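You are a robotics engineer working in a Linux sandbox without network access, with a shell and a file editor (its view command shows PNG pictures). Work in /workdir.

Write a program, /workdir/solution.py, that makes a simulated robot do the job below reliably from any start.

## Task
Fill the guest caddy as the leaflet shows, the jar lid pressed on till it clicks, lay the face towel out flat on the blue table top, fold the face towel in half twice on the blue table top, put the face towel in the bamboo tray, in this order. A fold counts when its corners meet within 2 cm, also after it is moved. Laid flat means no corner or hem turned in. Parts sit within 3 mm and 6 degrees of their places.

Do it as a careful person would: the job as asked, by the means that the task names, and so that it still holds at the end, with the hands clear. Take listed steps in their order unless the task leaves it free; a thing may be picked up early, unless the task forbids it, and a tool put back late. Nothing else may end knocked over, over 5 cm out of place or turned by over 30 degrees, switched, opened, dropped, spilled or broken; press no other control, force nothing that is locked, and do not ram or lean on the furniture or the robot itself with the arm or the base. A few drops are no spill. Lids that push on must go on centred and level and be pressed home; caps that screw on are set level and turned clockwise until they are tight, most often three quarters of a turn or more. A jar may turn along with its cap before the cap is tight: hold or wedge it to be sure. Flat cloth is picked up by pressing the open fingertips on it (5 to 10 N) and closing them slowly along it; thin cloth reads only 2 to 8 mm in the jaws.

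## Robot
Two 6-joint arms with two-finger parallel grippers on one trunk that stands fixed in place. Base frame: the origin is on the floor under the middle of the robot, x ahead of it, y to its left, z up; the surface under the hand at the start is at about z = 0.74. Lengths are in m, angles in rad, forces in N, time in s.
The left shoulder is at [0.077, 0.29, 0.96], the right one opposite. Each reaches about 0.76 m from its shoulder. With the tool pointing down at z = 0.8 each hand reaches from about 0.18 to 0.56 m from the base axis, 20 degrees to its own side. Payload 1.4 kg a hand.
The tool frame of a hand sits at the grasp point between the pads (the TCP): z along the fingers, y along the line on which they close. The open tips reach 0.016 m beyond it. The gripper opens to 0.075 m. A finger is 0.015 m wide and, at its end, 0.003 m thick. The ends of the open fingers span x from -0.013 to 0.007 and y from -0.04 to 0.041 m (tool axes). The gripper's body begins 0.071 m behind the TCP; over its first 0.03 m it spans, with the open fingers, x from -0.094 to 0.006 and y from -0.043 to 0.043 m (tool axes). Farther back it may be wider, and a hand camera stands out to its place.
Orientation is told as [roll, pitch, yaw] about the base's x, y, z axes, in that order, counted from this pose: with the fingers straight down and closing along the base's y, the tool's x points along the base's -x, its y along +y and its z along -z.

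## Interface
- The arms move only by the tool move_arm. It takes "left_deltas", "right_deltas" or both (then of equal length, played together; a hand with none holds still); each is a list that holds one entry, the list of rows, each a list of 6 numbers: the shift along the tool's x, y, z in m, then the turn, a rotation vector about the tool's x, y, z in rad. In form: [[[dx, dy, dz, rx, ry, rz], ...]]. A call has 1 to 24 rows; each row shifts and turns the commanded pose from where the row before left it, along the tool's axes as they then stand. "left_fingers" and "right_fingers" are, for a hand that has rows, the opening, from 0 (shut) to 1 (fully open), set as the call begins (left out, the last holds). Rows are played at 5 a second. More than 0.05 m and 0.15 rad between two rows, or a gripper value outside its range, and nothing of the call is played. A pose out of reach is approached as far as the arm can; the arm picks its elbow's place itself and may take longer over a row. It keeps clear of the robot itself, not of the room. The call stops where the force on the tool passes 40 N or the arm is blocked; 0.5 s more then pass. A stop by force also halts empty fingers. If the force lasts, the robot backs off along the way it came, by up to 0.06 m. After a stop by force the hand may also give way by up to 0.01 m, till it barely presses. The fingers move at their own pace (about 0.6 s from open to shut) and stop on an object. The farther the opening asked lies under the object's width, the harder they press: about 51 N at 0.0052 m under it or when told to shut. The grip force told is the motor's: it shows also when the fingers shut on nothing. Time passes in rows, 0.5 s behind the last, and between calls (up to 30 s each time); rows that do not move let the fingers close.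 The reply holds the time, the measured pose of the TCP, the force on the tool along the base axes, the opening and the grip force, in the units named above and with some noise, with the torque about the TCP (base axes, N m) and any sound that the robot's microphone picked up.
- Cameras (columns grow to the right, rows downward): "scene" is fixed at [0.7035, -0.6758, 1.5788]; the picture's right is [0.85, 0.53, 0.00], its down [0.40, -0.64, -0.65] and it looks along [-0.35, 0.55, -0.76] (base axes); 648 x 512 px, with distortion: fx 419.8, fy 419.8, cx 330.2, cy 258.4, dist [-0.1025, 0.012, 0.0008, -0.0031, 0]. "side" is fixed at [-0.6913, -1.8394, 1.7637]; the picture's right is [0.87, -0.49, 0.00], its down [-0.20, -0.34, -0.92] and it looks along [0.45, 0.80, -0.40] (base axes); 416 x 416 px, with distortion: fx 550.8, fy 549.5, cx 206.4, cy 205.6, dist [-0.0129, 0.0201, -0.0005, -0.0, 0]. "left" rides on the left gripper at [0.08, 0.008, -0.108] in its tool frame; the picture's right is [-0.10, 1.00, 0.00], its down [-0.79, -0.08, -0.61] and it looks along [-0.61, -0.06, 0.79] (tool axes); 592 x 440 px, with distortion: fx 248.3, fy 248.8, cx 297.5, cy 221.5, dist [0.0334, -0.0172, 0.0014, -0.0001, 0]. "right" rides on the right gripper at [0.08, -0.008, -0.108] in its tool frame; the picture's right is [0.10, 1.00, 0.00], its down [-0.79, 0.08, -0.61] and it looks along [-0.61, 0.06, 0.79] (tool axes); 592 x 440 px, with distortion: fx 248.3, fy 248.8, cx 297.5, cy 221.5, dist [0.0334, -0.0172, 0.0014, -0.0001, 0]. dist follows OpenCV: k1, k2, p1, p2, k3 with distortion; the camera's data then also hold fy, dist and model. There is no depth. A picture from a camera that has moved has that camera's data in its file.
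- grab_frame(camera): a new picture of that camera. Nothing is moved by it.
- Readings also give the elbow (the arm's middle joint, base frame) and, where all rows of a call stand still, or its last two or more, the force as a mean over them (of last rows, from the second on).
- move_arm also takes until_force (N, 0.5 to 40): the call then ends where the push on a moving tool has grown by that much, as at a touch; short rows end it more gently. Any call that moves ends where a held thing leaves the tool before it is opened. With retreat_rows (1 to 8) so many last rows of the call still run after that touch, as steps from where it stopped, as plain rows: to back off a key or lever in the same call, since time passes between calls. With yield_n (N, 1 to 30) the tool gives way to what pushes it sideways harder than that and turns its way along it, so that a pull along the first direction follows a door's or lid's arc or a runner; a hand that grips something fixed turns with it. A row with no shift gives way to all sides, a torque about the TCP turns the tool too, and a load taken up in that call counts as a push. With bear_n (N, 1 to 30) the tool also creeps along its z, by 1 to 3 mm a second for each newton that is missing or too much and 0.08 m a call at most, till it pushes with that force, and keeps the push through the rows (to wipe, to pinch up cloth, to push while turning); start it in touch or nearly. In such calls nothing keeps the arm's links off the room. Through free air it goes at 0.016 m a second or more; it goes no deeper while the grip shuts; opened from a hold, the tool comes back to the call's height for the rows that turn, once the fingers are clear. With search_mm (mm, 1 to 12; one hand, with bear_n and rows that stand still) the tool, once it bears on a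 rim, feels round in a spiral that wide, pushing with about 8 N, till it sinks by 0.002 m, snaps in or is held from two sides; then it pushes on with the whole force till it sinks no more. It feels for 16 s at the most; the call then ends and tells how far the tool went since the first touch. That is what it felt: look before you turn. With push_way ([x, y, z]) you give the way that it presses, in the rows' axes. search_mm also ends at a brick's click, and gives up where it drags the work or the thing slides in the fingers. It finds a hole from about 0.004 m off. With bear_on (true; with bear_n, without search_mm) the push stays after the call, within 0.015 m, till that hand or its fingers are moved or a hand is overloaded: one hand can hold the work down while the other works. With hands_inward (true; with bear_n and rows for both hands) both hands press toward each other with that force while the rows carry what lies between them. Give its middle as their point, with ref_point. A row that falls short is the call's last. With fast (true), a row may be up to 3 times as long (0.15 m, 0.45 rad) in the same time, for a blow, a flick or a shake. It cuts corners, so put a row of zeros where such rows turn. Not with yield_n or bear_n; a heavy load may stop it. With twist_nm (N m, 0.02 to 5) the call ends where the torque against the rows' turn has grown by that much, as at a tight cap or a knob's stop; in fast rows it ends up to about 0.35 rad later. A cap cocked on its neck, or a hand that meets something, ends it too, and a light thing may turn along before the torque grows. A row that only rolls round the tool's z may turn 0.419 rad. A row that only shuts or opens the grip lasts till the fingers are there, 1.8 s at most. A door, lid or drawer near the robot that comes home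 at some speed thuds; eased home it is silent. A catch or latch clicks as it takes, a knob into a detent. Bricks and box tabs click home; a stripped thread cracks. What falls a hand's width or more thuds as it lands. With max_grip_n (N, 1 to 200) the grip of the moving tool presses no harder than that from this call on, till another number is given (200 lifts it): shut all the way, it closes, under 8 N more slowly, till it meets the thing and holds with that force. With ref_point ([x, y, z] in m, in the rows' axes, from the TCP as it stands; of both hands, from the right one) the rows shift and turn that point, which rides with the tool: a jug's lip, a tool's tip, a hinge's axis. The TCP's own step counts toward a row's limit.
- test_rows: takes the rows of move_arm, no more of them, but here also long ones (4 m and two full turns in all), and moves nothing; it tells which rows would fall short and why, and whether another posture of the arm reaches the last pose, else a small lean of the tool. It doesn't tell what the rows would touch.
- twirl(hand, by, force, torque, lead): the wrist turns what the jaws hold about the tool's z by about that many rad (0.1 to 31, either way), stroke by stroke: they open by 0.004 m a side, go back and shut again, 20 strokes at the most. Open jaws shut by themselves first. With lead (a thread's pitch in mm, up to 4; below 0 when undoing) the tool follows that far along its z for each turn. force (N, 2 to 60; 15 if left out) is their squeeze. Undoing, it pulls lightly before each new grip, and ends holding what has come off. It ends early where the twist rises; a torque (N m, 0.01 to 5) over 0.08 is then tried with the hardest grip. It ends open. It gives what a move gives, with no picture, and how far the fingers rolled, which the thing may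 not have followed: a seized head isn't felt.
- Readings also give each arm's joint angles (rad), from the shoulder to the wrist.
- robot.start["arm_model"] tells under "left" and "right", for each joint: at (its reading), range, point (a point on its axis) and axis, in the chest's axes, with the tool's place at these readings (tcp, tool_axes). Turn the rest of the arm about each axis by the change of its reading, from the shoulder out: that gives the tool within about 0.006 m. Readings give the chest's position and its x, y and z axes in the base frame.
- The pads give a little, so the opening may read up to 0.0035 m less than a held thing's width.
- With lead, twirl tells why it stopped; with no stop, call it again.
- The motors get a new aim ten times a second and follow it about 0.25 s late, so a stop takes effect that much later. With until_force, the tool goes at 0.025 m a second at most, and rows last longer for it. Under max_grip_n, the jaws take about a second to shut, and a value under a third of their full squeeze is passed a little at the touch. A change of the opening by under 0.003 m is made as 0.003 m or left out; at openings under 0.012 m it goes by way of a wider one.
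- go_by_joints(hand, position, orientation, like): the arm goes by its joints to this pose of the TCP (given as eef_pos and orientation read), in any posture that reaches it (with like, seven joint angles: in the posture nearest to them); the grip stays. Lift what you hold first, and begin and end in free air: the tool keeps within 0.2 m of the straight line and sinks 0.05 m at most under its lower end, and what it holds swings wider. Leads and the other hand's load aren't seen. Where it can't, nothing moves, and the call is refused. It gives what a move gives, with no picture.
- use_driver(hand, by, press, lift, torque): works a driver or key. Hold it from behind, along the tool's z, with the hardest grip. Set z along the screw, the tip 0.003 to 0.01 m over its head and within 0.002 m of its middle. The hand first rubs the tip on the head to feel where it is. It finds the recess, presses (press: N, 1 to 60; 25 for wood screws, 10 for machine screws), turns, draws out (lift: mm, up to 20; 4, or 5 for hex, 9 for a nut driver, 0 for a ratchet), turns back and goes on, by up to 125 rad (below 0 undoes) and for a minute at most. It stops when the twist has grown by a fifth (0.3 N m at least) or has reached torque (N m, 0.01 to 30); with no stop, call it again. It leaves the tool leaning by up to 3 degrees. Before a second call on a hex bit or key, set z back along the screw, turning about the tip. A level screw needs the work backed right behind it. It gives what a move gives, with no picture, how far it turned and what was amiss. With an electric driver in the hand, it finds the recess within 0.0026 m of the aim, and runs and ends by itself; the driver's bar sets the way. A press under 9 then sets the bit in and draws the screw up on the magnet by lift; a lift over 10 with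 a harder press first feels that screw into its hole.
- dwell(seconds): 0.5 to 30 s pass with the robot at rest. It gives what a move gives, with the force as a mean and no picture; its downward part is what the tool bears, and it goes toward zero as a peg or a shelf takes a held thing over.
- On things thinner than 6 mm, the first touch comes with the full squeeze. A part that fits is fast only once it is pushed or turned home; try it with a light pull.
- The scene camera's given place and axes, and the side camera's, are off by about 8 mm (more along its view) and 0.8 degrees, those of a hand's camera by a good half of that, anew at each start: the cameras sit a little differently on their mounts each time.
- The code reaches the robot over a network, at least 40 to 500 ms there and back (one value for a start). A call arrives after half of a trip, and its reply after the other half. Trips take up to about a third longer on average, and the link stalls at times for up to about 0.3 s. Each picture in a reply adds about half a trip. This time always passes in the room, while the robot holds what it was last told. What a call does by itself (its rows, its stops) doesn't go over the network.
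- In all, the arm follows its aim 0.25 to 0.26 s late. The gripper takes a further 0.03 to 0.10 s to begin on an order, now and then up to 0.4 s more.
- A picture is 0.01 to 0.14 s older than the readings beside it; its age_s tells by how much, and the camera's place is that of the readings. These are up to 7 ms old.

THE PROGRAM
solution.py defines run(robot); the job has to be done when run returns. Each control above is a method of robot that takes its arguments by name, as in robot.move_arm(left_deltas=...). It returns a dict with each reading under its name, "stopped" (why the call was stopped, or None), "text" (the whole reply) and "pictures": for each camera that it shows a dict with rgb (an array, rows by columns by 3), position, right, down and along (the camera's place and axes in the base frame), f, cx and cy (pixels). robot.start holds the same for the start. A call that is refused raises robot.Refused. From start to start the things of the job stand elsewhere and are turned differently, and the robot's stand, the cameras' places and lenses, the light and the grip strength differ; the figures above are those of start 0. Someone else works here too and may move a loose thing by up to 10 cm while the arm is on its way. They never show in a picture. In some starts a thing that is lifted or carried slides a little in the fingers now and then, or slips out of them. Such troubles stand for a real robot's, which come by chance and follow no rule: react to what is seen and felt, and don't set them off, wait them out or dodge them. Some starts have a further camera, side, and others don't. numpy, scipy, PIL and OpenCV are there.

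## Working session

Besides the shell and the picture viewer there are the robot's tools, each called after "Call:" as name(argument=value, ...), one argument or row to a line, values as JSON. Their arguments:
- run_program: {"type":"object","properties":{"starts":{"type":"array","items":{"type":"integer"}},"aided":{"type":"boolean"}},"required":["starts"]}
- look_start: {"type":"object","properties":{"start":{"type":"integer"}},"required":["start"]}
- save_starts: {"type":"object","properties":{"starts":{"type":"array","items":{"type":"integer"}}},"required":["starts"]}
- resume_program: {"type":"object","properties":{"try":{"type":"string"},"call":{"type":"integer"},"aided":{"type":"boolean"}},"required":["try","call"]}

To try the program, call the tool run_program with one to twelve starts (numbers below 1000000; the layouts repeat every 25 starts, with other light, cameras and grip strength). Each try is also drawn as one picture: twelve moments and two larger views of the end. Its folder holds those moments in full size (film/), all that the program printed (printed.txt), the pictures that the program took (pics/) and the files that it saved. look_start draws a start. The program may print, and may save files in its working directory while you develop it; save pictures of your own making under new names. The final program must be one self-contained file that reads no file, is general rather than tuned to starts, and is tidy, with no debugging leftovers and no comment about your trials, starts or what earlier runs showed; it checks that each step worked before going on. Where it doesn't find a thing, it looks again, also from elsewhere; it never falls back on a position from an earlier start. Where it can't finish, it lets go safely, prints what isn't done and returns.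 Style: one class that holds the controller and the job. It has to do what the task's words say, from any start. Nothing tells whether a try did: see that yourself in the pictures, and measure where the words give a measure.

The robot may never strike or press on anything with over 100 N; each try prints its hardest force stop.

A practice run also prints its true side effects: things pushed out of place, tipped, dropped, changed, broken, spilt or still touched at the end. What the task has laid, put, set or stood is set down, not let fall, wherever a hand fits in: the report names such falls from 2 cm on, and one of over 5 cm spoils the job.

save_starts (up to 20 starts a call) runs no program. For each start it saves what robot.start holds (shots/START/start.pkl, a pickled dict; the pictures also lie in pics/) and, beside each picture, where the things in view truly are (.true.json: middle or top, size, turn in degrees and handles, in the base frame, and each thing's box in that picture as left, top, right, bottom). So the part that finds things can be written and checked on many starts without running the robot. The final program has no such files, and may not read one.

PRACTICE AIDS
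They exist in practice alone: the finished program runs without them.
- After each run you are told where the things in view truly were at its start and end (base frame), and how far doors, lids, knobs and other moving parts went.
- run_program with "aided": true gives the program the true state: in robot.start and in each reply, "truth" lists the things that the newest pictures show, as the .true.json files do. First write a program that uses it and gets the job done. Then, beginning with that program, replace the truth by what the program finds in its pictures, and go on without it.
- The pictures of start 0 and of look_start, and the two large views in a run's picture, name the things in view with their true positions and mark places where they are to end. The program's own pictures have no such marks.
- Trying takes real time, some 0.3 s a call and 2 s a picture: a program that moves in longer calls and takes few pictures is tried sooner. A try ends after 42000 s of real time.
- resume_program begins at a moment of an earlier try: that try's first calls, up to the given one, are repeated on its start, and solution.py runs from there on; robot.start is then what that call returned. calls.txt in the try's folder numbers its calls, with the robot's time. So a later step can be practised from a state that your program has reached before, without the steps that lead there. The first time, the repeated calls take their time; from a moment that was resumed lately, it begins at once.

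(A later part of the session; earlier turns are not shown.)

```bash
cd /workdir; cat dev/harness.py dev/spy.py dev/xw.py dev/x20.py dev/x21.py dev/ed.py dev/lib.py; cat dev/lg.sh dev/seq.sh
```

```text
# ============================================================================ DEV HARNESS
import pickle, time, traceback, inspect
np.set_printoptions(precision=3, suppress=True, linewidth=200)
_LOG = open('log.txt', 'w')
_T = [0.0, 0]; EXTRA = {}
def log(*a):
    print('[%d %.0f]' % (_T[1], _T[0]), *a, file=_LOG, flush=True)
class Tap:
    def __init__(s, robot):
        s.r = robot; s.start = robot.start; s.Refused = robot.Refused; s.calls = []; s.truth = robot.start.get('truth')
    def __getattr__(s, name):
        f = getattr(s.r, name)
        def call(**kw):
            t0 = time.process_time()
            r = f(**kw)
            _T[1] += 1; _T[0] = r.get('time_s', _T[0])
            if r.get('truth'): s.truth = r['truth']
            rr = dict(r)
            if r.get('pictures'):
                rr['pictures'] = {c: {**p, 'rgb': cv2.imencode('.png', np.ascontiguousarray(p['rgb']))[1]} for c, p in r['pictures'].items()}
            s.calls.append((name, kw, rr))
            if r.get('stopped'): log('STOP', r['stopped'])
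            for line in r['text'].split('\n'):
                if 'heard' in line or 'first touch' in line or 'out of reach' in line: log('TEXT', line[:300])
            return r
        return call
    def thing(s, name):
        return next((t for t in s.truth or [] if t['name'] == name), None)
def tapped(main):
    def run(robot):
        tap = Tap(robot)
        try:
            main(tap)
        except Exception:
            log(traceback.format_exc()); print(traceback.format_exc()[-90:])
        pickle.dump(dict(start=robot.start, calls=tap.calls, **EXTRA), open('log.pkl', 'wb'))
    return run

TRUE_NAME = dict(dish='soap dish', soap='guest soap', jar='balm jar', lid='jar lid', bottle='lotion bottle', mug='tooth mug', caddy='guest caddy', tray='bamboo tray')
def mm(v): return np.round(np.asarray(v) * 1000, 1).tolist()
def true_of(J, name):
    t = next((t for t in J.robot.truth or [] if t['name'] == TRUE_NAME[name] and 'centre' in t), None)
    return t and (np.array([*t['centre'][:2], t['foot_top_z'][0]]), np.radians(t['yaw'] + 90), t['tilt'])
def versus(J, name):
    t, th = true_of(J, name), J.things.get(name)
    if not t or not th: return f'{name} none'
    per = SHAPES[name].period
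    return f"{name} {mm(th.p - t[0])}" + (' %.1fdeg' % np.degrees(wrap(heading(th.axes[:, 0]) - t[1], min(per, np.pi))) if per else '')
def in_seat(J, name):
    t, c = true_of(J, name), true_of(J, 'caddy')
    if not t or not c: return 'no truth'
    return f"T {mm((t[0] - c[0]) @ yawed(c[1]) - [0, SEATS[name][0], SEATS[name][1]])} yaw {np.degrees(wrap(t[1] - c[1], np.pi)):.0f} tilt {t[2]}"
def spy(name, say):
    if not hasattr(GuestCaddyJob, name): return
    f = getattr(GuestCaddyJob, name)
    def g(self, *a, **k):
        try: r = f(self, *a, **k)
        except Trouble as e:
            if not getattr(e, 'told', 0): log('TROUBLE in', name, e); e.told = 1
            raise
        try: s = say(self, r, *a, **k)
        except Exception as e: s = 'spy error %r' % e
        if s is not None: log(name, s)
        return r
    setattr(GuestCaddyJob, name, g)
def short(r): return r and {k: np.round(v, 3).tolist() for k, v in vars(r).items() if isinstance(v, (float, int, np.floating))}
FIT = [None]
_fc = fit_closely
def fit_closely(*a, **k):
    FIT[:] = _fc(*a, **k), FIT[0]; return FIT[0]
SETTLE = [0, 0]
_settle = GuestCaddyJob.settle
def settle(J, h, pose, *a, **k):
    SETTLE[:] = _T[1], mm(J.pose(h)[0] - pose[0]); return _settle(J, h, pose, *a, **k)
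GuestCaddyJob.settle = settle
def fitted(): return f'share {FIT[0].share:.2f} n {FIT[0].count}'
spy('find', lambda J, r, names, *a, **k: [versus(J, n) for n in J.things] + [J.table_front])
spy('see_part', lambda J, r, views, n, *a: f'{n} ' + ('%.2f z%.3f' % (J.things[n].score, J.things[n].p[2]) + ' LYING' * int(lies(J.things[n])) if r else 'NOT FOUND'))
spy('fit_part', lambda J, r, v, n, *a: f'{versus(J, n)} {fitted()} {v.landmarks}')
spy('plan_hold', lambda J, r, n, *a, **k: f'{n} {r and (HOLDS[n].grips + [HOLDS[n].righting]).index(r.grip)} {short(r)}' if inspect.stack()[2].function == 'approach' else None)
spy('see_held', lambda J, r, v, n: f'{n} ' + ' '.join(f"{'*' * int(norm(v.tcp + v.tool @ J.held[n].p - f.p) < 1e-6)}{f.share:.2f}/{f.count} {np.round(np.r_[f.twist[:3] @ v.tool, f.twist[3:] @ v.tool][[1, 3, 5]] * 1000).astype(int).tolist()}" for f in FIT[1::-1]) + f' {v.landmarks} E {mm((v.tcp + v.tool @ J.held[n].p - J.seat(n).p) @ J.seat(n).axes)} {in_seat(J, n)}')
spy('settle', lambda J, r, h, pose, *a, **k: f'tries {_T[1] - SETTLE[0]} err {mm(J.pose(h)[0] - pose[0])} from {SETTLE[1]} ' + ''.join(in_seat(J, n) for n in J.held) if len(J.seated) < 6 and 'dish' in J.things else None)
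spy('grip', lambda J, r, o, *a, **k: [(J.reading[h + '_opening'], J.reading[h + '_finger_force']) for h in o] if len(J.seated) < 6 else None)
spy('go', lambda J, r, h, *p, **k: f"press {k['press']} err {mm(J.pose(h)[0] - p[-1][0])} F {J.force(h)} " + ''.join(in_seat(J, n) for n in J.held) if k.get('press') else None)
spy('goes_home', lambda J, r, n, *a: f'{n} {r}')
spy('set_down', lambda J, r, n, *a: f'{versus(J, n)}')
spy('leans', lambda J, r, v, n: f'{n} {r} {mm(FIT[0].twist)}')
spy('make_room', lambda J, r, n, *a: f'{n} {r}')
spy('move', lambda J, r, paths, *a, **k: ('carry ' + str([np.round(p * 1000).astype(int).tolist() for p, _ in paths['left']])) if J.held and inspect.stack()[2].function == 'travel' and len(paths['left']) > 1 else None)
for _n in ('travel', 'pick', 'approach', 'stand_up', 'insert', 'free_hand'): spy(_n, lambda J, r, *a, **k: None)
spy('check_seated', lambda J, r, n: f'DONE {n} {in_seat(J, n)} est {mm((J.things[n].p - J.seat(n).p) @ J.seat(n).axes)} {versus(J, "caddy")}')
_free = GuestCaddyJob.free_hand
def free_hand(J):
    if J.held or getattr(J, 'last_free', None) == len(J.seated):
        J.robot.grab_frame(camera='scene'); log('SCENE', [(t['name'].split()[-1], mm(t['centre']), t['tilt']) for t in J.robot.truth or [] if t['name'] in TRUE_NAME.values() and 'centre' in t])
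    J.last_free = len(J.seated)
    return _free(J)
GuestCaddyJob.free_hand = free_hand
STATES = {}
_look = GuestCaddyJob.look
def look(self, hand):
    STATES[_T[1] + 1] = pickle.dumps({k: v for k, v in vars(self).items() if k not in ('robot', 'arms') and k != 'reading'} | {'reading': {k: v for k, v in self.reading.items() if k not in ('pictures', 'text')}})
    pickle.dump(STATES, open('states.pkl', 'wb'))
    return _look(self, hand)
GuestCaddyJob.look = look

import os, re, functools, zlib
def im(v): return (np.asarray(v) * 1000).round().astype(int).tolist()
def jaws(J): return mm([J.reading[h + '_opening'] for h in HANDS])
def tw(J):
    J.robot.grab_frame(camera='scene'); t = J.robot.thing('face towel')
    return None if t is None else np.array(t['own_corners'])
def rel(J, tag):
    c = tw(J)
    if c is None: return log(tag, 'no truth')
    d = norm(c[:, None, :2] - c[:, :2])
    log(tag, im(c), 'open', J.robot.thing('face towel')['lies_open'], 'near', im(np.sort(d, 1)[:, 1]), 'wide', im(d.max()), jaws(J), [im(J.tip(h)) for h in HANDS if J.tip(h)[2] < .795])
    return c
STEP = ['', 0]
def stage(name, tag):
    f = getattr(GuestCaddyJob, name)
    def g(J, *a, **k):
        STEP[:] = tag, 0
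        if tag == 'lay': log('LAY', {h: (im(o.take.tip[:2]), o.take.attitude[:2].round(2).tolist(), o.put.attitude[:2].round(2).tolist()) for h, o in a[0].items()})
        else: log('STEP', tag, a[2:] if tag == 'tug' else '')
        try: return f(J, *a, **k)
        except Trouble as e: log('TROUBLE', tag, e); raise
        finally: rel(J, tag + '.end')
    setattr(GuestCaddyJob, name, g)
for n, t in dict(lay='lay', tug='tug', fold_once='f1', fold_again='f2', put_in_tray='tray', put_cloth_down='down').items(): stage(n, t)
def after(name, tags):
    f = getattr(GuestCaddyJob, name)
    def g(J, *a, **k):
        r = f(J, *a, **k); STEP[1] += 1
        if STEP[0] in tags and inspect.stack()[1].function != 'let_slip': rel(J, '%s.%s%d' % (STEP[0], name[0], STEP[1]))
        return r
    setattr(GuestCaddyJob, name, g)
after('pinch', ('lay', 'f1', 'tug')); after('scoop', ('f2', 'tray')); after('carry', ('f2', 'tray'))
def _seen(J, cl, *a):
    q = quadrangle(cl); rel(J, 'look')
    return f"neat {[n for n in range(3) if neat_corners(cl, n) is not None]} seen {cl.seen.mean():.2f} area {cl.area:.4f} " + (f"{im(q.corners)} sides {im(q.sides)} missing {im(q.missing)} misfit {im(q.misfit)}" if q else '') + f" hems {[round(float(h.doubt), 1) for h in hems(cl)[:3]]}"
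spy('see_towel', _seen)
def _logged(f):
    def g(v, c, *a, **k):
        r = f(v, c, *a, **k); log('near', v.hand, im(r), im(r - c.xy)); return r
    return g
near_corner = _logged(near_corner); square_corner = _logged(square_corner)
spy('ridge', lambda J, r, h, d: None)
_ridge = GuestCaddyJob.ridge
def ridge(J, h, d): log('RIDGE', h, im(d), jaws(J)); return _ridge(J, h, d)
GuestCaddyJob.ridge = ridge
LIMIT = [14]
_see = GuestCaddyJob.see_towel
def see_towel(J, *a):
    LIMIT[0] -= 1
    if LIMIT[0] < 0: raise SystemError('limit')
    return _see(J, *a)
GuestCaddyJob.see_towel = see_towel
def start_number(robot):
    m = re.search(r'start(\d+)', os.getcwd()); log('cwd', os.getcwd())
    return int(m.group(1)) if m else zlib.crc32(repr(robot.start['left_joint angles']).encode() + repr(robot.start['right_eef_pos']).encode())
def vary(name, **k):
    log('VARIANT', name, k); setattr(GuestCaddyJob, name, functools.partialmethod(getattr(GuestCaddyJob, name), **k))
def towel_job(robot):
    J = GuestCaddyJob(robot)
    J.find(['caddy', 'tray'], HANDS)
    for n in SEATS:
        t = true_of(J, n)
        if t: J.things[n] = Record(p=t[0], axes=yawed(t[1]))
    return J
def main(robot):
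    J = GuestCaddyJob(robot)
    J.do_job(); rel(J, 'END'); log('PARTS', [n + in_seat(J, n)[1:] for n in SEATS])
run = tapped(main)
GuestCaddyJob.do_towel = lambda J: log('LAG', mm(J.sag['left']), mm(J.lag['left']))
def edit(p,*pairs):
    p='/workdir/'+p; s=open(p).read()
    for pr in pairs:
        if len(pr)==2:
            assert s.count(pr[0])>=1,(p,pr[0]); s=s.replace(*pr)
        else:
            a=s.index(pr[0]); b=s.index(pr[1],a+1) if pr[1] else len(s); s=s[:a]+pr[2]+s[b:]
    open(p,'w').write(s)
import glob,sys,pickle,json,os,time
sys.path.insert(0,'/workdir/dev')
open('/tmp/all.py','w').write(''.join(open(_f).read() for _f in sorted(glob.glob('/workdir/src/*.py'))))
exec(compile(open('/tmp/all.py').read(),'/tmp/all.py','exec'))
from cam import load, truth
from montage import montage
np.set_printoptions(precision=2,suppress=True,linewidth=200)
NAMES={'soap dish':'dish','guest soap':'soap','balm jar':'jar','jar lid':'lid','lotion bottle':'bottle','tooth mug':'mug','guest caddy':'caddy','bamboo tray':'tray','leaflet':'leaflet'}
def rpy(o): return Rotation.from_euler('xyz',o).as_matrix()@DOWN
def bgr(v): return np.ascontiguousarray(np.clip(v['rgb'] if isinstance(v,dict) else v.rgb,0,255).astype(np.uint8)[...,::-1])
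def true_pose(t):
    return np.array([t['centre'][0],t['centre'][1],t['foot_top_z'][0]]),yawed(np.radians(t['yaw']+90))
def big(v,s=3): return cv2.resize(bgr(v),None,fx=s,fy=s,interpolation=cv2.INTER_CUBIC)
def dots(o,uv,s=3,col=(0,0,255),r=1):
    for a in np.reshape(uv,(-1,2)):
        if np.abs(a).max()<5000: cv2.circle(o,tuple(((a+0.5)*s-0.5).round().astype(int).tolist()),r,col,-1)

def log(*a): print(*a)
def run_log(r):
    D=pickle.load(open(glob.glob(f'/workdir/runs/{r}/log.pkl')[0],'rb'))
    for n,kw,rr in D['calls']:
        for p in (rr.get('pictures') or {}).values(): p['rgb']=cv2.imdecode(p['rgb'],1)
    return D
class Fake:
    def __init__(s,start): s.start=start
    def grab_frame(s,camera): return s.r
    def dwell(s,seconds): return s.reading
def replay(r,upto=None):
    "yields (call number, job, view, reply) for each hand picture"
    D=run_log(r); rb=Fake(D['start']); J=GuestCaddyJob(rb)
    for i,(n,kw,rr) in enumerate(D['calls'][:upto]):
        if n=='grab_frame':
            if kw['camera'] in HANDS: rb.r=rr; yield i+1,J,J.look(kw['camera']),rr
        elif 'left_eef_pos' in rr: J.reading=rr
def top(views,c,half=0.25,z=0.744,s=1000):
    g=np.moveaxis(np.mgrid[c[0]+half:c[0]-half:-1/s,c[1]+half:c[1]-half:-1/s],0,-1)
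    ims=[sample(v.rgb,project(v,np.dstack([g,np.full(g.shape[:2],z)]))) for v in views]
    o=np.ascontiguousarray(np.max(ims,0).astype(np.uint8)[...,::-1])
    return o,(lambda p:((np.array(c[:2])+half-np.array(p)[...,:2])*s)[...,::-1])
def towel_truth(rr): return next((t for t in rr.get('truth') or [] if t['name']=='face towel'),None)
def draw_cloth(views,cl,t=None,half=0.22):
    o,px=top(views,cl.middle,half)
    dots(o,px(cl.points[cl.seen][::4]),1,(0,255,0),0); dots(o,px(cl.points[~cl.seen][::4]),1,(0,0,255),1)
    for c in cloth_corners(cl):
        cv2.line(o,tuple(px(c.xy).astype(int).tolist()),tuple(px(c.xy+.03*c.inward).astype(int).tolist()),(255,0,0),2); cv2.putText(o,'%.1f'%c.doubt,tuple((px(c.xy-.01*c.inward)+[-20,0]).astype(int).tolist()),0,.4,(120,0,0),1)
    H=hems(cl)[:2]
    for k,h in enumerate(H):
        a,b=[px(e.xy).astype(int) for e in h.ends]; cv2.line(o,tuple(a.tolist()),tuple(b.tolist()),(255,0,255),2-k); cv2.putText(o,'%.1f'%h.doubt,tuple(((a+b)//2).tolist()),0,.5,(0,0,0),2)
    if t:
        for i,c in enumerate(t['own_corners']): dots(o,px(c),1,(0,0,255),3); cv2.putText(o,str(i),tuple((px(c)+4).astype(int).tolist()),0,.5,(0,0,255),1)
    return o
def layout(s):
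    T={}
    for k in (s%25+25,s%25):
        if k<40: T.update(truth(k))
    return T
class Replayer:
    "feeds a run's logged replies to the present code, whatever it asks; stops at the first call of another kind"
    Refused=RuntimeError
    def __init__(s,r): s.D=run_log(r); s.start=s.D['start']; s.i=0
def states(r):
    return pickle.load(open(f'/workdir/runs/{r}/states.pkl','rb'))
def job_at(D,S,k):
    "the job as it was just before grab_frame call k, with a robot that returns that picture"
    J=GuestCaddyJob.__new__(GuestCaddyJob); vars(J).update(pickle.loads(S[k])); J.robot=Fake(D['start']); J.robot.r=D['calls'][k-1][2]; J.robot.reading=J.reading
    if 'arms' not in D: D['arms']=GuestCaddyJob(J.robot).arms
    J.arms=D['arms']; vars(J).setdefault('sag',dict.fromkeys(HANDS,np.zeros(6))); vars(J).setdefault('had_mishap',False); vars(J).setdefault('lag',dict.fromkeys(HANDS,LAG)); return J
def restore(r,call,D=None):
    D=D or run_log(r); J=job_at(D,states(r),call)
    return J,D['calls'][call-1][1]['camera'],J.robot.r
def overlay(J,v,s=2,crop=(0,300)):
    o=big(v,s)
    for n,t in J.things.items():
        if n in J.held: g=J.held[n]; t=Record(p=v.tcp+v.tool@g.p,axes=v.tool@g.axes)
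        if overlap(v,n,v.dark.astype(np.float32),v.dark*0,t.p,t.axes)[1]<.05: continue
        pts=bright_edges(v,n,t.p,t.axes)[0] if len(SHAPES[n].edges) else outline(v,n,t.p,t.axes)[0]
        dots(o,project(v,pts),s,(0,0,255) if n in J.held else (255,0,0),1)
    return o[crop[0]*s:crop[1]*s]
#!/bin/bash
# lg.sh RUN pattern width starts...
r=$1; pat=$2; w=$3; shift 3
for d in /workdir/runs/${r}_start*; do s=${d##*start}; if [ $# -gt 0 ] && [[ ! " $* " =~ " $s " ]]; then continue; fi; echo "== $s"; grep -E "$pat" $d/log.txt | sed 's/array//g; s/np.float64//g; s/, /,/g' | cut -c1-$w; done
#!/bin/bash
# seq.sh RUN: one line per start with the steps and how open the towel lay after each
for d in /workdir/runs/${1}_start*; do echo -n "${d##*start}: "; grep -E '^\[[0-9]+ [0-9]+\] ([a-z0-9]+\.end|END|TROUBLE [a-z0-9]+ )' $d/log.txt | grep -v 'TROUBLE in' | sed -E 's/^\[([0-9]+) [0-9]+\] (f2|tray)\.end .*wide ([0-9]+).*/\2@\1(w\3)/; s/^\[([0-9]+) [0-9]+\] f1\.end .*near \[([0-9, ]+)\].*/f1@\1(\2)/; s/^\[([0-9]+) [0-9]+\] ([a-z0-9]+)\.end .*open ([0-9.]+) .*/\2@\1(\3)/; s/^\[[0-9 ]+\] TROUBLE.*/!/; s/^\[[0-9 ]+\] END.*wide ([0-9]+).*/END(w\1)/; s/, /,/g' | tr '\n' ' '; echo; done
```

```bash
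cd /workdir/dev; cat t_held2.py; echo ------; cat t_held.py; echo -----; cat t_right.py; ls /tmp/held /tmp/tab 2>/dev/null | head -20
```

```text
from t_shape import *
def both(h):
    v=h.v; turn=np.kron(np.eye(2),v.tool); rocks=.01+abs(h.held.plan.grip.aside); p,axes=v.tcp+v.tool@h.held.p,v.tool@h.held.axes
    fw=unit(at(-v.tool[:,0]+v.tool[:,2],0)); B=np.array([fw,np.cross(UP,fw),UP]); out=[]
    for sp,sh in (([rocks, 0.015, 0.02, 0.003, 0.0007, 0.002], (0.0, 0.004, -0.004)),([rocks, 0.1, 0.02, 0.006, 0.0007, 0.006], (0.0, 0.007, -0.007, 0.014))):
        f=fit_closely(v,h.n,p,axes,turn@np.diag(sp)**2@turn.T,h.hidden,sh)
        f.err=B@(f.p+f.axes[:,2]*SHAPES[h.n].size[2]/2-h.centre)*1000; f.t=np.r_[f.twist[:3]@v.tool,f.twist[3:]@v.tool][[1,3,5]]*1000; out.append(f)
    return out
for n in sys.argv[1:]:
    H=loads('held',n); c=0
    for h in H:
        a,b=both(h); swung=norm(b.twist[:3])>.09 and b.count>a.count; pick=b if swung or b.count>1.12*a.count else a
        if pick is b or h.tilt>1 or norm(pick.err[:2])>1.9:
            print(n,h.r,h.k,'first' if h.first else '','tilt',h.tilt,'| firm',a.count,'%.2f'%a.share,a.t.round(),a.err.round(1),'| slid'+'*'*(pick is b),b.count,'%.2f'%b.share,b.t.round(),b.err.round(1))
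    print(n,len(H))
------
from t_shape import *
def fit(h,sp=None):
    v=h.v; turn=np.kron(np.eye(2),v.tool); v.masks={}
    sp=sp or [.01+abs(h.held.plan.grip.aside),.015,.02,.003,.0007,.002]
    f=fit_closely(v,h.n,v.tcp+v.tool@h.held.p,v.tool@h.held.axes,turn@np.diag(sp)**2@turn.T,h.hidden,(0,.004,-.004))
    fw=unit(at(-v.tool[:,0]+v.tool[:,2],0)); B=np.array([fw,np.cross(UP,fw),UP])
    return f,B@(f.p+f.axes[:,2]*SHAPES[h.n].size[2]/2-h.centre)*1000,(f.twist[:3]@v.tool)*1000
def report(tag,hs,sp=None):
    R=[fit(h,sp) for h in hs]; E=np.array([r[1] for r in R]); T=np.array([r[2][1] for r in R])
    print(tag,len(hs),'err',np.median(E,0).round(1),E.std(0).round(1),'tilt',T.mean().round(),T.std().round(),'count',np.mean([r[0].count for r in R]).round(),'share %.2f min %.2f'%(np.mean([r[0].share for r in R]),min(r[0].share for r in R)),flush=True); return E
if __name__=='__main__':
  if sys.argv[1]=='lid':
    hs=[h for h in loads('held','lid') if h.first and h.tilt<=1]
    for a in [(.0235,.0235,.015),(.023,.023,.015),(.0225,.0225,.015),(.0225,.0225,.0145,.001),(.023,.023,.0145,.002),(.023,.023,.0145,.001),(.0227,.0227,.0145,.0015)]:
        lid(*a); E=report(a,hs,[.01,.015,.02,.003,.0007,.005]); print('   ',E[:,0].round(1))
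  else:
    for n in sys.argv[1:]:
        E=report(n,[h for h in loads('held',n) if h.first and h.tilt<=1]); print('   ',E[:,0].round(1))
-----
from t_plan import *
J,T=true_job(5); J.leaflet=None
for n in list(J.things):
    if n not in('caddy','tray'): del J.things[n]
J.things['caddy'].p[:2]=[.9,.3]
sh=J.arms['left'].points[0]
print(np.round(J.arms['left'].limits,2).tolist())
for name in sys.argv[1:]:
  print(name,'put: rows pitch, cols radius .22..; value = room mm/yaw')
  for pitch in (-.87,-.7,-.6,.8,.97,1.1):
    row=[]
    for r in (.22,.28,.34,.4,.46):
        J.things[name]=posed(name,[sh[0]+r,sh[1],0],TABLE)
        room,yaw=J.best_hold(name,J.things[name],HOLDS[name].righting,pitch); row.append('%3.0f/%+.1f'%(room*1000,yaw) if room>0 else '   -    ')
    print('%+.2f'%pitch,' '.join(row))
  print('take: rows radius; cols top direction 0..330; feasible pitches')
  for r in (.22,.28,.34,.4,.46):
    row=[]
    for d in np.arange(0,12)*np.pi/6:
        th=J.things[name]=posed(name,[sh[0]+r,sh[1],d],TABLE,True)
        ok=[p for p in (-.8,-.6,-.45,.45,.6,.7,.85) if J.best_hold(name,th,HOLDS[name].righting,p,True)[0]>.002]
        row.append('%+.1f/%+.1f'%(min(ok+[0]),max(ok+[0])))
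    print(r,' '.join(row))
/tmp/held:
bottle_050_start18_130.pkl
bottle_050_start18_134.pkl
bottle_050_start20_143.pkl
bottle_050_start20_148.pkl
bottle_050_start22_107.pkl
bottle_050_start22_112.pkl
bottle_050_start2_107.pkl
bottle_050_start2_112.pkl
bottle_050_start37_152.pkl
bottle_050_start37_157.pkl
bottle_050_start48_231.pkl
bottle_050_start48_236.pkl
bottle_051_start10_91.pkl
bottle_051_start10_93.pkl
bottle_051_start12_138.pkl
bottle_051_start12_140.pkl
bottle_051_start13_117.pkl
bottle_051_start14_113.pkl
bottle_051_start14_115.pkl
```

```bash
cd /workdir/dev; python - <<'E'
from ed import edit
edit('src/20_shapes.py',('''    "bottle": shape(["green", "white"], [[circle(0.0157, 0.0), circle(0.0157, 0.066)],
                                         [circle(0.01, 0.07), circle(0.01, 0.0885)]],
                    (0.016, 0.016, 0.089)),
''','''    "bottle": shape(["green", "white"],
                    [[circle(0.0152, 0.0), circle(0.0158, 0.02), circle(0.0158, 0.066),
                      circle(0.01, 0.072)], [circle(0.0098, 0.07), circle(0.0098, 0.0885)]],
                    (0.016, 0.016, 0.089)),
'''))
E
cat > t_held4.py <<'E'
from t_shape import *
def both(h):
    v=h.v; turn=np.kron(np.eye(2),v.tool); rocks=.01+abs(h.held.plan.grip.aside); p,axes=v.tcp+v.tool@h.held.p,v.tool@h.held.axes
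    fw=unit(at(-v.tool[:,0]+v.tool[:,2],0)); B=np.array([fw,np.cross(UP,fw),UP]); out=[]
    for sp,sh in (([rocks, 0.015, 0.02, 0.002, 0.0007, 0.003], (0.0, 0.004, -0.004)),([rocks, 0.1, 0.02, 0.006, 0.0007, 0.006], (0.0, 0.007, -0.007, 0.014))):
        f=fit_closely(v,h.n,p,axes,turn@np.diag(sp)**2@turn.T,h.hidden,sh)
        f.err=B@(f.p+f.axes[:,2]*SHAPES[h.n].size[2]/2-h.centre)*1000; f.t=np.r_[f.twist[:3]@v.tool,f.twist[3:]@v.tool][[1,3,5]]*1000; out.append(f)
    return out
for n in sys.argv[1:]:
    H=loads('held',n); E=[]
    for h in H:
        a,b=both(h); pick=b if b.share>a.share+.1 and b.count>a.count else a
        E.append(pick.err)
        if pick is b or h.tilt>2 or norm(pick.err[:2])>2.2:
            print(n,h.r[2:].replace('start',''),h.k,'first' if h.first else '','tilt',h.tilt,'| firm',a.count,'%.2f'%a.share,a.t.round(),a.err.round(1),'| slid'+'*'*(pick is b),b.count,'%.2f'%b.share,b.t.round(),b.err.round(1))
    print(n,len(H),np.median(E,0).round(1),np.percentile(np.abs(E),80,axis=0).round(1))
E
time python t_held4.py dish soap jar lid bottle mug 2>&1 | cut -c1-190
```

```text
dish 0_20 47  tilt 3 | firm 106 0.95 [-21.   1.   2.] [-0.  -0.7 -0.1] | slid 78 0.72 [21. -1.  3.] [ 2.7 -0.7 -0.9]
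dish 0_37 30  tilt 3 | firm 91 0.86 [ 6. -0. -4.] [-0.2 -1.1 -0.6] | slid 93 0.88 [ 9. -0. -4.] [-0.2 -1.1 -0.5]
dish 46 [ 0.3 -0.4 -0.1] [0.7 0.9 0.7]
soap 0_20 79 first tilt 1 | firm 49 0.64 [ 3. -1. -2.] [ 0.3 -0.2 -0. ] | slid* 59 0.74 [-92.  18.  -9.] [-18.4  -0.4  10.4]
soap 0_37 70  tilt 7 | firm 71 0.79 [ 3. -2.  3.] [ 0.8 -0.8 -0.5] | slid 70 0.78 [16. -1.  3.] [ 0.6 -0.7 -0.1]
soap 0_5 453  tilt 2 | firm 52 0.70 [20. -1. -1.] [ 0.7 -0.5 -0.2] | slid* 56 0.82 [46.  0. -2.] [-0.7 -0.3  0.8]
soap 1_19 79  tilt 1 | firm 50 0.75 [19.  2.  1.] [ 2.  -1.  -1.6] | slid* 56 0.86 [57.  4. -2.] [-0.8 -0.6  0.2]
soap 1_3 83 first tilt 18 | firm 40 0.49 [-2.  1. -5.] [-0.4  0.4  0.5] | slid 43 0.54 [40. -1. -4.] [ 1.4  0.2 -0.6]
soap 1_3 85  tilt 18 | firm 37 0.46 [ 2.  1. -6.] [-0.5  0.6  0.9] | slid* 43 0.57 [-28.   0.  -7.] [0.2 1.  2.5]
soap 1_5 86 first tilt 1 | firm 53 0.75 [13. -1. -1.] [ 2.2 -1.1 -1.8] | slid 56 0.80 [47.  1. -3.] [-0.2 -0.8 -0.1]
soap 64 [ 0.3 -0.4 -0.3] [1.2 0.8 1.1]
jar 0_2 68  tilt 3 | firm 65 0.92 [-9. -0.  3.] [0.4 0.2 0.1] | slid 59 0.83 [-25.  -0.   2.] [-0.   0.3  0.6]
jar 0_48 92  tilt 4 | firm 65 0.82 [-30.   0.  -0.] [ 0.9  1.  -1.6] | slid 63 0.81 [ 0.  3. -2.] [0.2 0.8 1.4]
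jar 36 [-0.3 -0.2 -0.3] [0.9 0.5 1. ]
lid 0_2 88  tilt 1 | firm 44 0.72 [-10.   1.  -2.] [-0.2 -0.1  1.9] | slid* 55 0.90 [-101.   -1.    1.] [ 1.6 -0.3 -0.8]
lid 1_23 218 first tilt 90 | firm 21 0.40 [-17.   5.  -9.] [ 13.5   0.8 -10.2] | slid 24 0.50 [-33.   7. -11.] [11.6  0.  -7.9]
lid 1_23 220  tilt 89 | firm 22 0.43 [-16.   5.  -8.] [ 14.1   1.1 -10.9] | slid* 27 0.55 [ 11.   7. -11.] [12.   0.2 -7.9]
lid 1_23 336 first tilt 180 | firm 55 0.92 [-8.  4. -6.] [-0.1 -0.3  2.4] | slid 54 0.90 [12.  5. -7.] [-0.7 -0.1  3.3]
lid 1_23 338  tilt 179 | firm 53 0.90 [-8.  4. -5.] [ 0.9 -0.5  2. ] | slid 53 0.90 [-16.   4.  -5.] [ 0.5 -0.4  2.3]
lid 1_23 435 first tilt 179 | firm 49 0.82 [12. -3.  4.] [ 5.7 -0.9 -7.4] | slid 54 0.82 [44. -2.  3.] [ 5.6 -1.  -6.8]
lid 40 [ 0.2 -0.3  0.4] [0.8 0.7 1.5]
bottle 1_10 93  tilt 5 | firm 57 0.85 [ 7. -1. -1.] [ 0.4 -0.5 -0. ] | slid 57 0.84 [14. -1. -0.] [ 0.8 -0.5 -0.6]
bottle 1_14 113 first tilt 1 | firm 67 0.87 [ 3. -3.  0.] [ 4.  -0.5 -4.2] | slid 66 0.88 [23. -3.  0.] [ 4.7 -0.6 -4.2]
bottle 1_14 115  tilt 1 | firm 58 0.70 [ 4. -3.  0.] [ 3.9 -0.5 -3.3] | slid 54 0.65 [73. -2.  0.] [ 6.2 -0.7 -3.7]
bottle 40 [ 0.1 -0.2  0.8] [1.1 0.7 1.7]
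mug 25 [ 0.5 -0.3 -0.1] [1.  0.8 1. ]
real	1m3.382s
user	1m0.526s
sys	0m1.538s
```

```bash
cd /workdir/dev; python - <<'E'
from ed import edit
edit('src/10_geom.py',('''def wrap(angle''','''def tilt_of(axes):
    return float(np.arccos(np.clip(axes[2, 2], -1.0, 1.0)))


def tilted(yaw, tilt):
    """Axes of a thing whose top leans the way of yaw."""
    return yawed(yaw) @ rot([0.0, tilt, 0.0])


def wrap(angle'''))
edit('src/20_shapes.py',
('''    grips = [Record(width=width, turn=turn''','''

HOLDS =''','''    grips = [Record(width=width, turn=turn, aside=aside, opening=min(width + 0.024, OPENING),
                    rights=False) for width, turn, aside in grips]
    righting = [Record(width=grips[0].width, turn=turn, aside=0.0, opening=grips[0].width + 0.017,
                       rights=True) for turn in (np.pi, 0.0)]
    return Record(height=height, depth=depth, bed=bed, force=force, grips=grips, righting=righting,
                  rise=SHAPES[name].size[2] - height + 0.03)
'''),
('''TOPPLES = ("jar", "bottle", "mug")
''','''TOPPLES = ("jar", "bottle", "mug")
# How these may lie after a fall, on the table, on the caddy or in a recess: level and tilt.
FALLEN = [(TABLE, np.pi / 2), (TABLE + 0.022, np.pi / 2), (TABLE + 0.012, 1.1), (TABLE + 0.012, 0.55)]
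'''),
('def posed(','def on_table','''def posed(name, pose, z, tilt=0.0):
    """A thing that rests on the level z, with its middle over the pose's x and y."""
    (radius, _, length), axes = SHAPES[name].size, tilted(pose[2], tilt)
    foot = at(pose, z + (radius - 0.0007) * np.sin(tilt)) - at(axes[:, 2], 0.0) * length / 2
    return Record(p=foot, axes=axes)


def lies(thing):
    return tilt_of(thing.axes) > 0.25


'''))
edit('src/30_vision.py',
('z=TABLE, lying=False','z=TABLE, tilt=0.0'),
('SHAPES[name].period or lying else 2','SHAPES[name].period or tilt else 2'),
('posed(name, pose, z, lying)','posed(name, pose, z, tilt)'),
('''    if lying:
        yaws = np.arange(0.0, 2 * np.pi, np.pi / 6)
    places = on_plane(view, pixels, z + (model.size[0] if lying else model.size[2] / 2))
''','''    if tilt:
        yaws = np.arange(0.0, 2 * np.pi, np.pi / 6)
    places = on_plane(view, pixels, z + model.size[0] * np.sin(tilt) + model.size[2] / 2 * np.cos(tilt))
'''))
edit('src/60_find.py',
('''        def seeds(view, z, lying):''','''    def leans(''','''        def seeds(view, z, tilt):
            if z == seat.p[2]:
                return [(*seat.p[:2], yaw_of(seat.axes))]
            return [seed for seed in blob_seeds(view, name, self.covered(view, name), allowed, z, tilt)
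                    if z == TABLE or self.level(name, np.array(seed)) > TABLE]

        def best_near(view, poses, z, tilt):
            looks, hidden = self.appearance(view, name, z)
            return locate(view, looks, poses, hidden, z, tilt)

        best, seat = Record(score=0.55), self.seat(name)
        stances = [(z, 0.0) for z in (TABLE, TABLE + SHAPES["caddy"].size[2], seat.p[2])]
        for z, tilt in stances + FALLEN * (self.had_mishap and name in TOPPLES):
            found = []
            for view in views:
                thing = best_near(view, seeds(view, z, tilt), z, tilt)
                if (thing and thing.score > 0.4 and all(norm(thing.p - other.p) > 0.01 for other in found)
                        and (0.0 < tilt < 1.5 or self.level(name, thing.seed, tilt) == z)):
                    found.append(thing)
            for thing in found:
                again = [best_near(view, [thing.seed], z, tilt) for view in views]
                scores = [a.score if norm(a.p - thing.p) < 0.02 else 0.0 for a in again if a]
                thing.score = np.mean(sorted(scores)[-2:]) - 0.03 * bool(tilt)
                if thing.score > best.score:
                    best = self.things[name] = thing
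        return best.score > 0.55

    def fit_part(self, view, name, least=0.4):
        """Sharpens a part's place by its outline in a near view; tells if it fits."""
        thing = self.things[name]
        if lies(thing):
            return self.fit_fallen(view, name, least)
        turn = 0.1 if SHAPES[name].period else 1e-4
        spread = np.diag([0.004, 0.004, turn, 0.004, 0.004, 0.0007]) ** 2
        looks, hidden = self.appearance(view, name, thing.p[2])
        fit = fit_closely(view, looks, thing.p, thing.axes, spread, hidden)
        if fit.share > least:
            self.things[name] = Record(p=at(fit.p, thing.p[2]), axes=yawed(fit.twist[2]) @ thing.axes)
        return fit.share > least

    def fit_fallen(self, view, name, least):
        """Like fit_part; it also finds how far the part leans, and which end is its top."""
        thing, length = self.things[name], SHAPES[name].size[2]
        flat = thing.p[2] < TABLE + SHAPES[name].size[0] and tilt_of(thing.axes) > 1.5
        tilt, height = (0.02, 0.001) if flat else (0.15, 0.004)
        spread = np.diag([tilt, tilt, 0.15, 0.005, 0.005, height]) ** 2
        starts = [(thing.p, thing.axes), (thing.p + length * thing.axes[:, 2], thing.axes * [-1, 1, -1])]
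        fit = max((fit_closely(view, name, *start, spread, self.covered(view, name))
                   for start in starts[:1 + (tilt_of(thing.axes) > 1.3)]), key=lambda fit: fit.count)
        if fit.share > least:
            axes = tilted(heading(fit.axes[:, 2]), tilt_of(fit.axes))
            self.things[name] = Record(p=fit.p, axes=axes)
        return fit.share > least

'''),
('''    def level(self, name, xy):
        """The height of what a part at this place stands on."""
        seat, caddy = self.seat(name), solid_of("caddy", self.things["caddy"])
        if norm(xy[:2] - seat.p[:2]) < 0.007 and set(HOLDS[name].bed) <= {"caddy", *self.seated}:
''','''    def level(self, name, xy, tilt=0.0):
        """The height of what a part at this place rests on."""
        seat, caddy = self.seat(name), solid_of("caddy", self.things["caddy"])
        if (not tilt and norm(xy[:2] - seat.p[:2]) < 0.007
                and set(HOLDS[name].bed) <= {"caddy", *self.seated}):
'''))
edit('src/65_parts.py',
('''            yaws = yaw_of(thing.axes) + np.array([np.pi * (pitch > 0)])''','''            yaws = yaw_of(thing.axes) + np.array([grip.turn])'''),
('''        opening = min(grip.width + (0.024 if taking else 0.01), OPENING)''','''        opening = grip.opening if taking else grip.width + 0.01'''),
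('''        for i, grip in enumerate([HOLDS[name].righting] if lies(thing) else HOLDS[name].grips):
            for pitch in PITCHES:
                put_pitch = pitch + grip.rights * (-np.pi / 2 if pitch > 0 else np.pi / 2)
''','''        swing = lies(thing) * (tilt_of(thing.axes) - tilt_of(goal.axes))
        for i, grip in enumerate(HOLDS[name].righting if lies(thing) else HOLDS[name].grips):
            for pitch in PITCHES:
                put_pitch = pitch + swing * np.cos(grip.turn)
'''),
('''min(OPENING, plan.grip.width + 0.024))''','''plan.grip.opening)'''),
('''        aimed_at = self.things[name]
        if stop or not self.fit_part(self.look(hand), name) \\
                or norm(self.things[name].p - aimed_at.p) > 0.012:
            raise Trouble(stop or f"the {name} is not between the fingers")
''','''        aimed_at, view = self.things[name], self.look(hand)
        seen = self.fit_part(view, name) or self.see_part([view], name, aimed_at.p)
        if stop or not seen or norm(self.things[name].p - aimed_at.p) > 0.012:
            raise Trouble(stop or f"the {name} is not between the fingers")
'''),
('''        lift = 0.016 + hold.depth * (thing.p[2] == self.seat(name).p[2])''','''        lift = 0.016 + hold.depth * (lies(thing) or thing.p[2] == self.seat(name).p[2])'''),
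('''(([rocks, 0.015, 0.02, 0.003, 0.0007, 0.002]''','''(([rocks, 0.015, 0.02, 0.002, 0.0007, 0.003]'''),
('''        swung = norm(slid.twist[:3]) > 0.09 and slid.count > firm.count
        fit = slid if swung or slid.count > 1.12 * firm.count else firm
''','''        clearly = slid.share > firm.share + 0.08 + 6 * norm(slid.p - firm.p)
        fit = slid if clearly and slid.count > firm.count else firm
'''),
('''    def set_aside(''','''    def insert(''','''    def set_aside(self, name, least, lying=False):
        """Stands or lays a part at a free place, if there is that much room; tells if it did.
        It is laid across the arm's reach, as which the hand can stand it up best."""
        for place, way in product(self.free_places(name)[::2], (1.75, -1.75)[:1 + lying]):
            if lying:
                place = posed(name, (*place.p[:2], self.bearing("left", place.p) + way), TABLE, np.pi / 2)
            if self.plan_hold(name, place, least):
                self.pick(name, place)
                self.set_down(name, place)
                return True
        return False

    def make_room(self, name, least):
        """Sets aside a part that keeps the hand from this one, or else this one itself; tells
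        if it did."""
        loose = [other for other in SEATS if other in self.things and other not in self.seated]
        loose.sort(key=lambda other: norm(self.things[other].p - self.things[name].p))
        goal = self.free_places(name)[0] if lies(self.things[name]) else self.seat(name)
        hindering = [other for other in loose[1:4] if self.plan_hold(name, goal, least, [other])]
        for other in hindering + loose[:3]:
            if self.shifted.count(other) < 2 and self.set_aside(other, least):
                self.shifted.append(other)
                return True
        return False

    def stand_up(self, name):
        """Has a good look at a part that seems to have fallen over, and stands it up again; or
        else makes that easier."""
        self.travel({"left": self.vantage("left", self.things[name].p + circle(0.08, 0.0))}, OPENING)
        view = self.look("left")
        if not (self.see_part([view], name, self.things[name].p) and self.fit_part(view, name)):
            del self.things[name]
        elif lies(self.things[name]) and not (
                self.set_aside(name, 0.002) or self.set_aside(name, 0.001, lying=True)
                or self.make_room(name, 0.001)):
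            raise Trouble(f"no room to stand the {name} up")

'''),
('''        def sunk():
            if name == "lid":''','''    def check_seated''','''        hand, self.heard = "left", []
        if name == "soap":
            pose = raised(pose, 0.003)
            self.go(hand, pose, step=0.004, rest=1)
            self.settle(hand, pose, 0.001, 8)
            return norm((self.pose(hand)[0] - pose[0]) * [1, 1, 0.5]) < 0.0014
        self.go(hand, pose, step=0.005, press=3.0, rest=1)
        sunk = self.pose(hand)[0][2] < pose[0][2] + (0.004 if name == "lid" else 0.0028)
        for force in (12.0, 18.0, 24.0, 30.0) * (sunk and name == "lid"):
            if "snap" not in "".join(self.heard):
                self.go(hand, self.pose(hand), press=force, rest=1)
        self.go(hand, self.pose(hand))
        clicked = "snap" in "".join(self.heard)
        if name == "lid" and sunk and not clicked:
            raise Trouble("the lid does not click")
        return sunk or clicked

'''),
('''    def seat_part(self, name):
''','''    def seat_part(self, name):
        self.shifted = []
'''))
edit('src/50_core.py',('''self.things, self.held, self.seated, self.heard = {}, {}, [], []''','''self.things, self.held = {}, {}
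        self.seated, self.shifted, self.heard = [], [], []'''))
edit('dev/spy.py',("(HOLDS[n].grips + [HOLDS[n].righting])","(HOLDS[n].grips + HOLDS[n].righting)"))
edit('dev/lib.py',("vars(J).setdefault('had_mishap',False);","vars(J).setdefault('had_mishap',False); vars(J).setdefault('shifted',[]);"))
E
./lg.sh 051 'go press.*' 120 5 10 12 14 16 18 23 | grep -n '' | head -5;  grep -h -B0 -A0 -E "go press" ../runs/051_start{10,12,14,16,19,24,42}/log.txt | cut -c1-150 | awk '/press (12|18|24|30)/{print prev; print} {prev=$0}' | head -40
```

```text
1:== 10
2:[25 43] go press 3.0 err [-0.3,0.3,-1.9] F [-2.2  0.2  3.1] T [-1.0,0.5,0.0] yaw 0 tilt 1
3:[60 103] go press 3.0 err [-0.8,-0.1,-1.0] F [1.2 0.9 4. ] T [-1.0,0.5,0.0] yaw 8 tilt 1
4:[77 135] go press 3.0 err [1.0,-0.3,-4.9] F [ 1.1 -0.4  1.7] T [-2.0,0.5,0.5] yaw 36 tilt 1
5:[78 137] go press 12.0 err [-0.0,0.6,-3.1] F [ 0.8 -0.4 10.1] T [-2.0,0.5,-0.5] yaw 36 tilt 2
[77 135] go press 3.0 err [1.0, -0.3, -4.9] F [ 1.1 -0.4  1.7] T [-2.0, 0.5, 0.5] yaw 36 tilt 1
[78 137] go press 12.0 err [-0.0, 0.6, -3.1] F [ 0.8 -0.4 10.1] T [-2.0, 0.5, -0.5] yaw 36 tilt 2
--
[79 138] go press 18.0 err [0.5, 1.1, -2.5] F [-0.3 -0.2 18.8] T [-1.0, 0.5, -0.5] yaw 36 tilt 0
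[122 174] go press 3.0 err [1.5, 0.1, -2.0] F [-4.5 -1.9  3.2] T [-1.0, -0.5, 5.5] yaw 60 tilt 1
[123 176] go press 12.0 err [-0.4, 0.1, -6.1] F [ 4.6  1.1 13.2] T [-2.0, -0.5, -0.5] yaw 60 tilt 1
--
[124 178] go press 18.0 err [0.3, -1.2, -1.9] F [ 2.3  1.3 17.8] T [-1.0, -0.5, -0.5] yaw 60 tilt 1
[94 137] go press 3.0 err [1.2, 0.0, 0.1] F [ 0.1 -0.4  3.3] T [-3.0, 1.5, 6.5] yaw -72 tilt 1
[95 139] go press 12.0 err [-1.2, -0.8, -5.6] F [ 3.9 -0.1 12.5] T [-4.0, 0.5, -1.5] yaw -71 tilt 11
[95 139] go press 12.0 err [-1.2, -0.8, -5.6] F [ 3.9 -0.1 12.5] T [-4.0, 0.5, -1.5] yaw -71 tilt 11
[96 140] go press 18.0 err [0.2, 1.2, -2.3] F [ 1.8 -1.4 18.1] T [-3.0, 0.5, -2.5] yaw -71 tilt 12
[96 140] go press 18.0 err [0.2, 1.2, -2.3] F [ 1.8 -1.4 18.1] T [-3.0, 0.5, -2.5] yaw -71 tilt 12
[97 142] go press 24.0 err [-1.2, 0.2, -3.3] F [-1.4 -0.1 25.2] T [-3.0, 0.5, -2.5] yaw -71 tilt 11
--
[98 144] go press 30.0 err [1.7, 0.2, -8.7] F [ 2.7 -0.5 28.7] T [0.0, 0.5, -0.5] yaw -71 tilt 0
[76 133] go press 3.0 err [-0.3, -0.6, 0.8] F [-1.7 -0.8  4.2] T [-4.0, 0.5, 6.5] yaw 23 tilt 1
[77 134] go press 12.0 err [1.1, -0.1, -6.9] F [3.7 1.2 9.4] T [-2.0, 0.5, -1.5] yaw 22 tilt 5
--
[78 136] go press 18.0 err [0.5, 0.4, -2.7] F [ 4.   1.4 17.5] T [-1.0, 1.5, -0.5] yaw 22 tilt 1
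--
[121 194] go press 12.0 err [-0.5, 0.0, -3.6] F [ 0.1  1.5 12.6] T [-1.0, 1.5, -0.5] yaw -26 tilt 0
--
[107 190] go press 12.0 err [-0.8, 0.4, -8.8] F [ 0.1 -0.4 10.9] T [0.0, 0.5, -0.5] yaw -63 tilt 0
[148 206] go press 3.0 err [-1.6, -0.4, -4.2] F [-1.  -0.9  1.6] T [-2.0, 0.5, 1.5] yaw -53 tilt 0
[149 208] go press 12.0 err [-0.0, 1.0, -2.9] F [ 0.9 -0.5  9.1] T [-1.0, -0.5, 0.5] yaw -53 tilt 0
--
[150 209] go press 18.0 err [0.3, 0.8, -2.2] F [ 0.4 -0.4 15. ] T [-1.0, -0.5, -0.5] yaw -53 tilt 1
```

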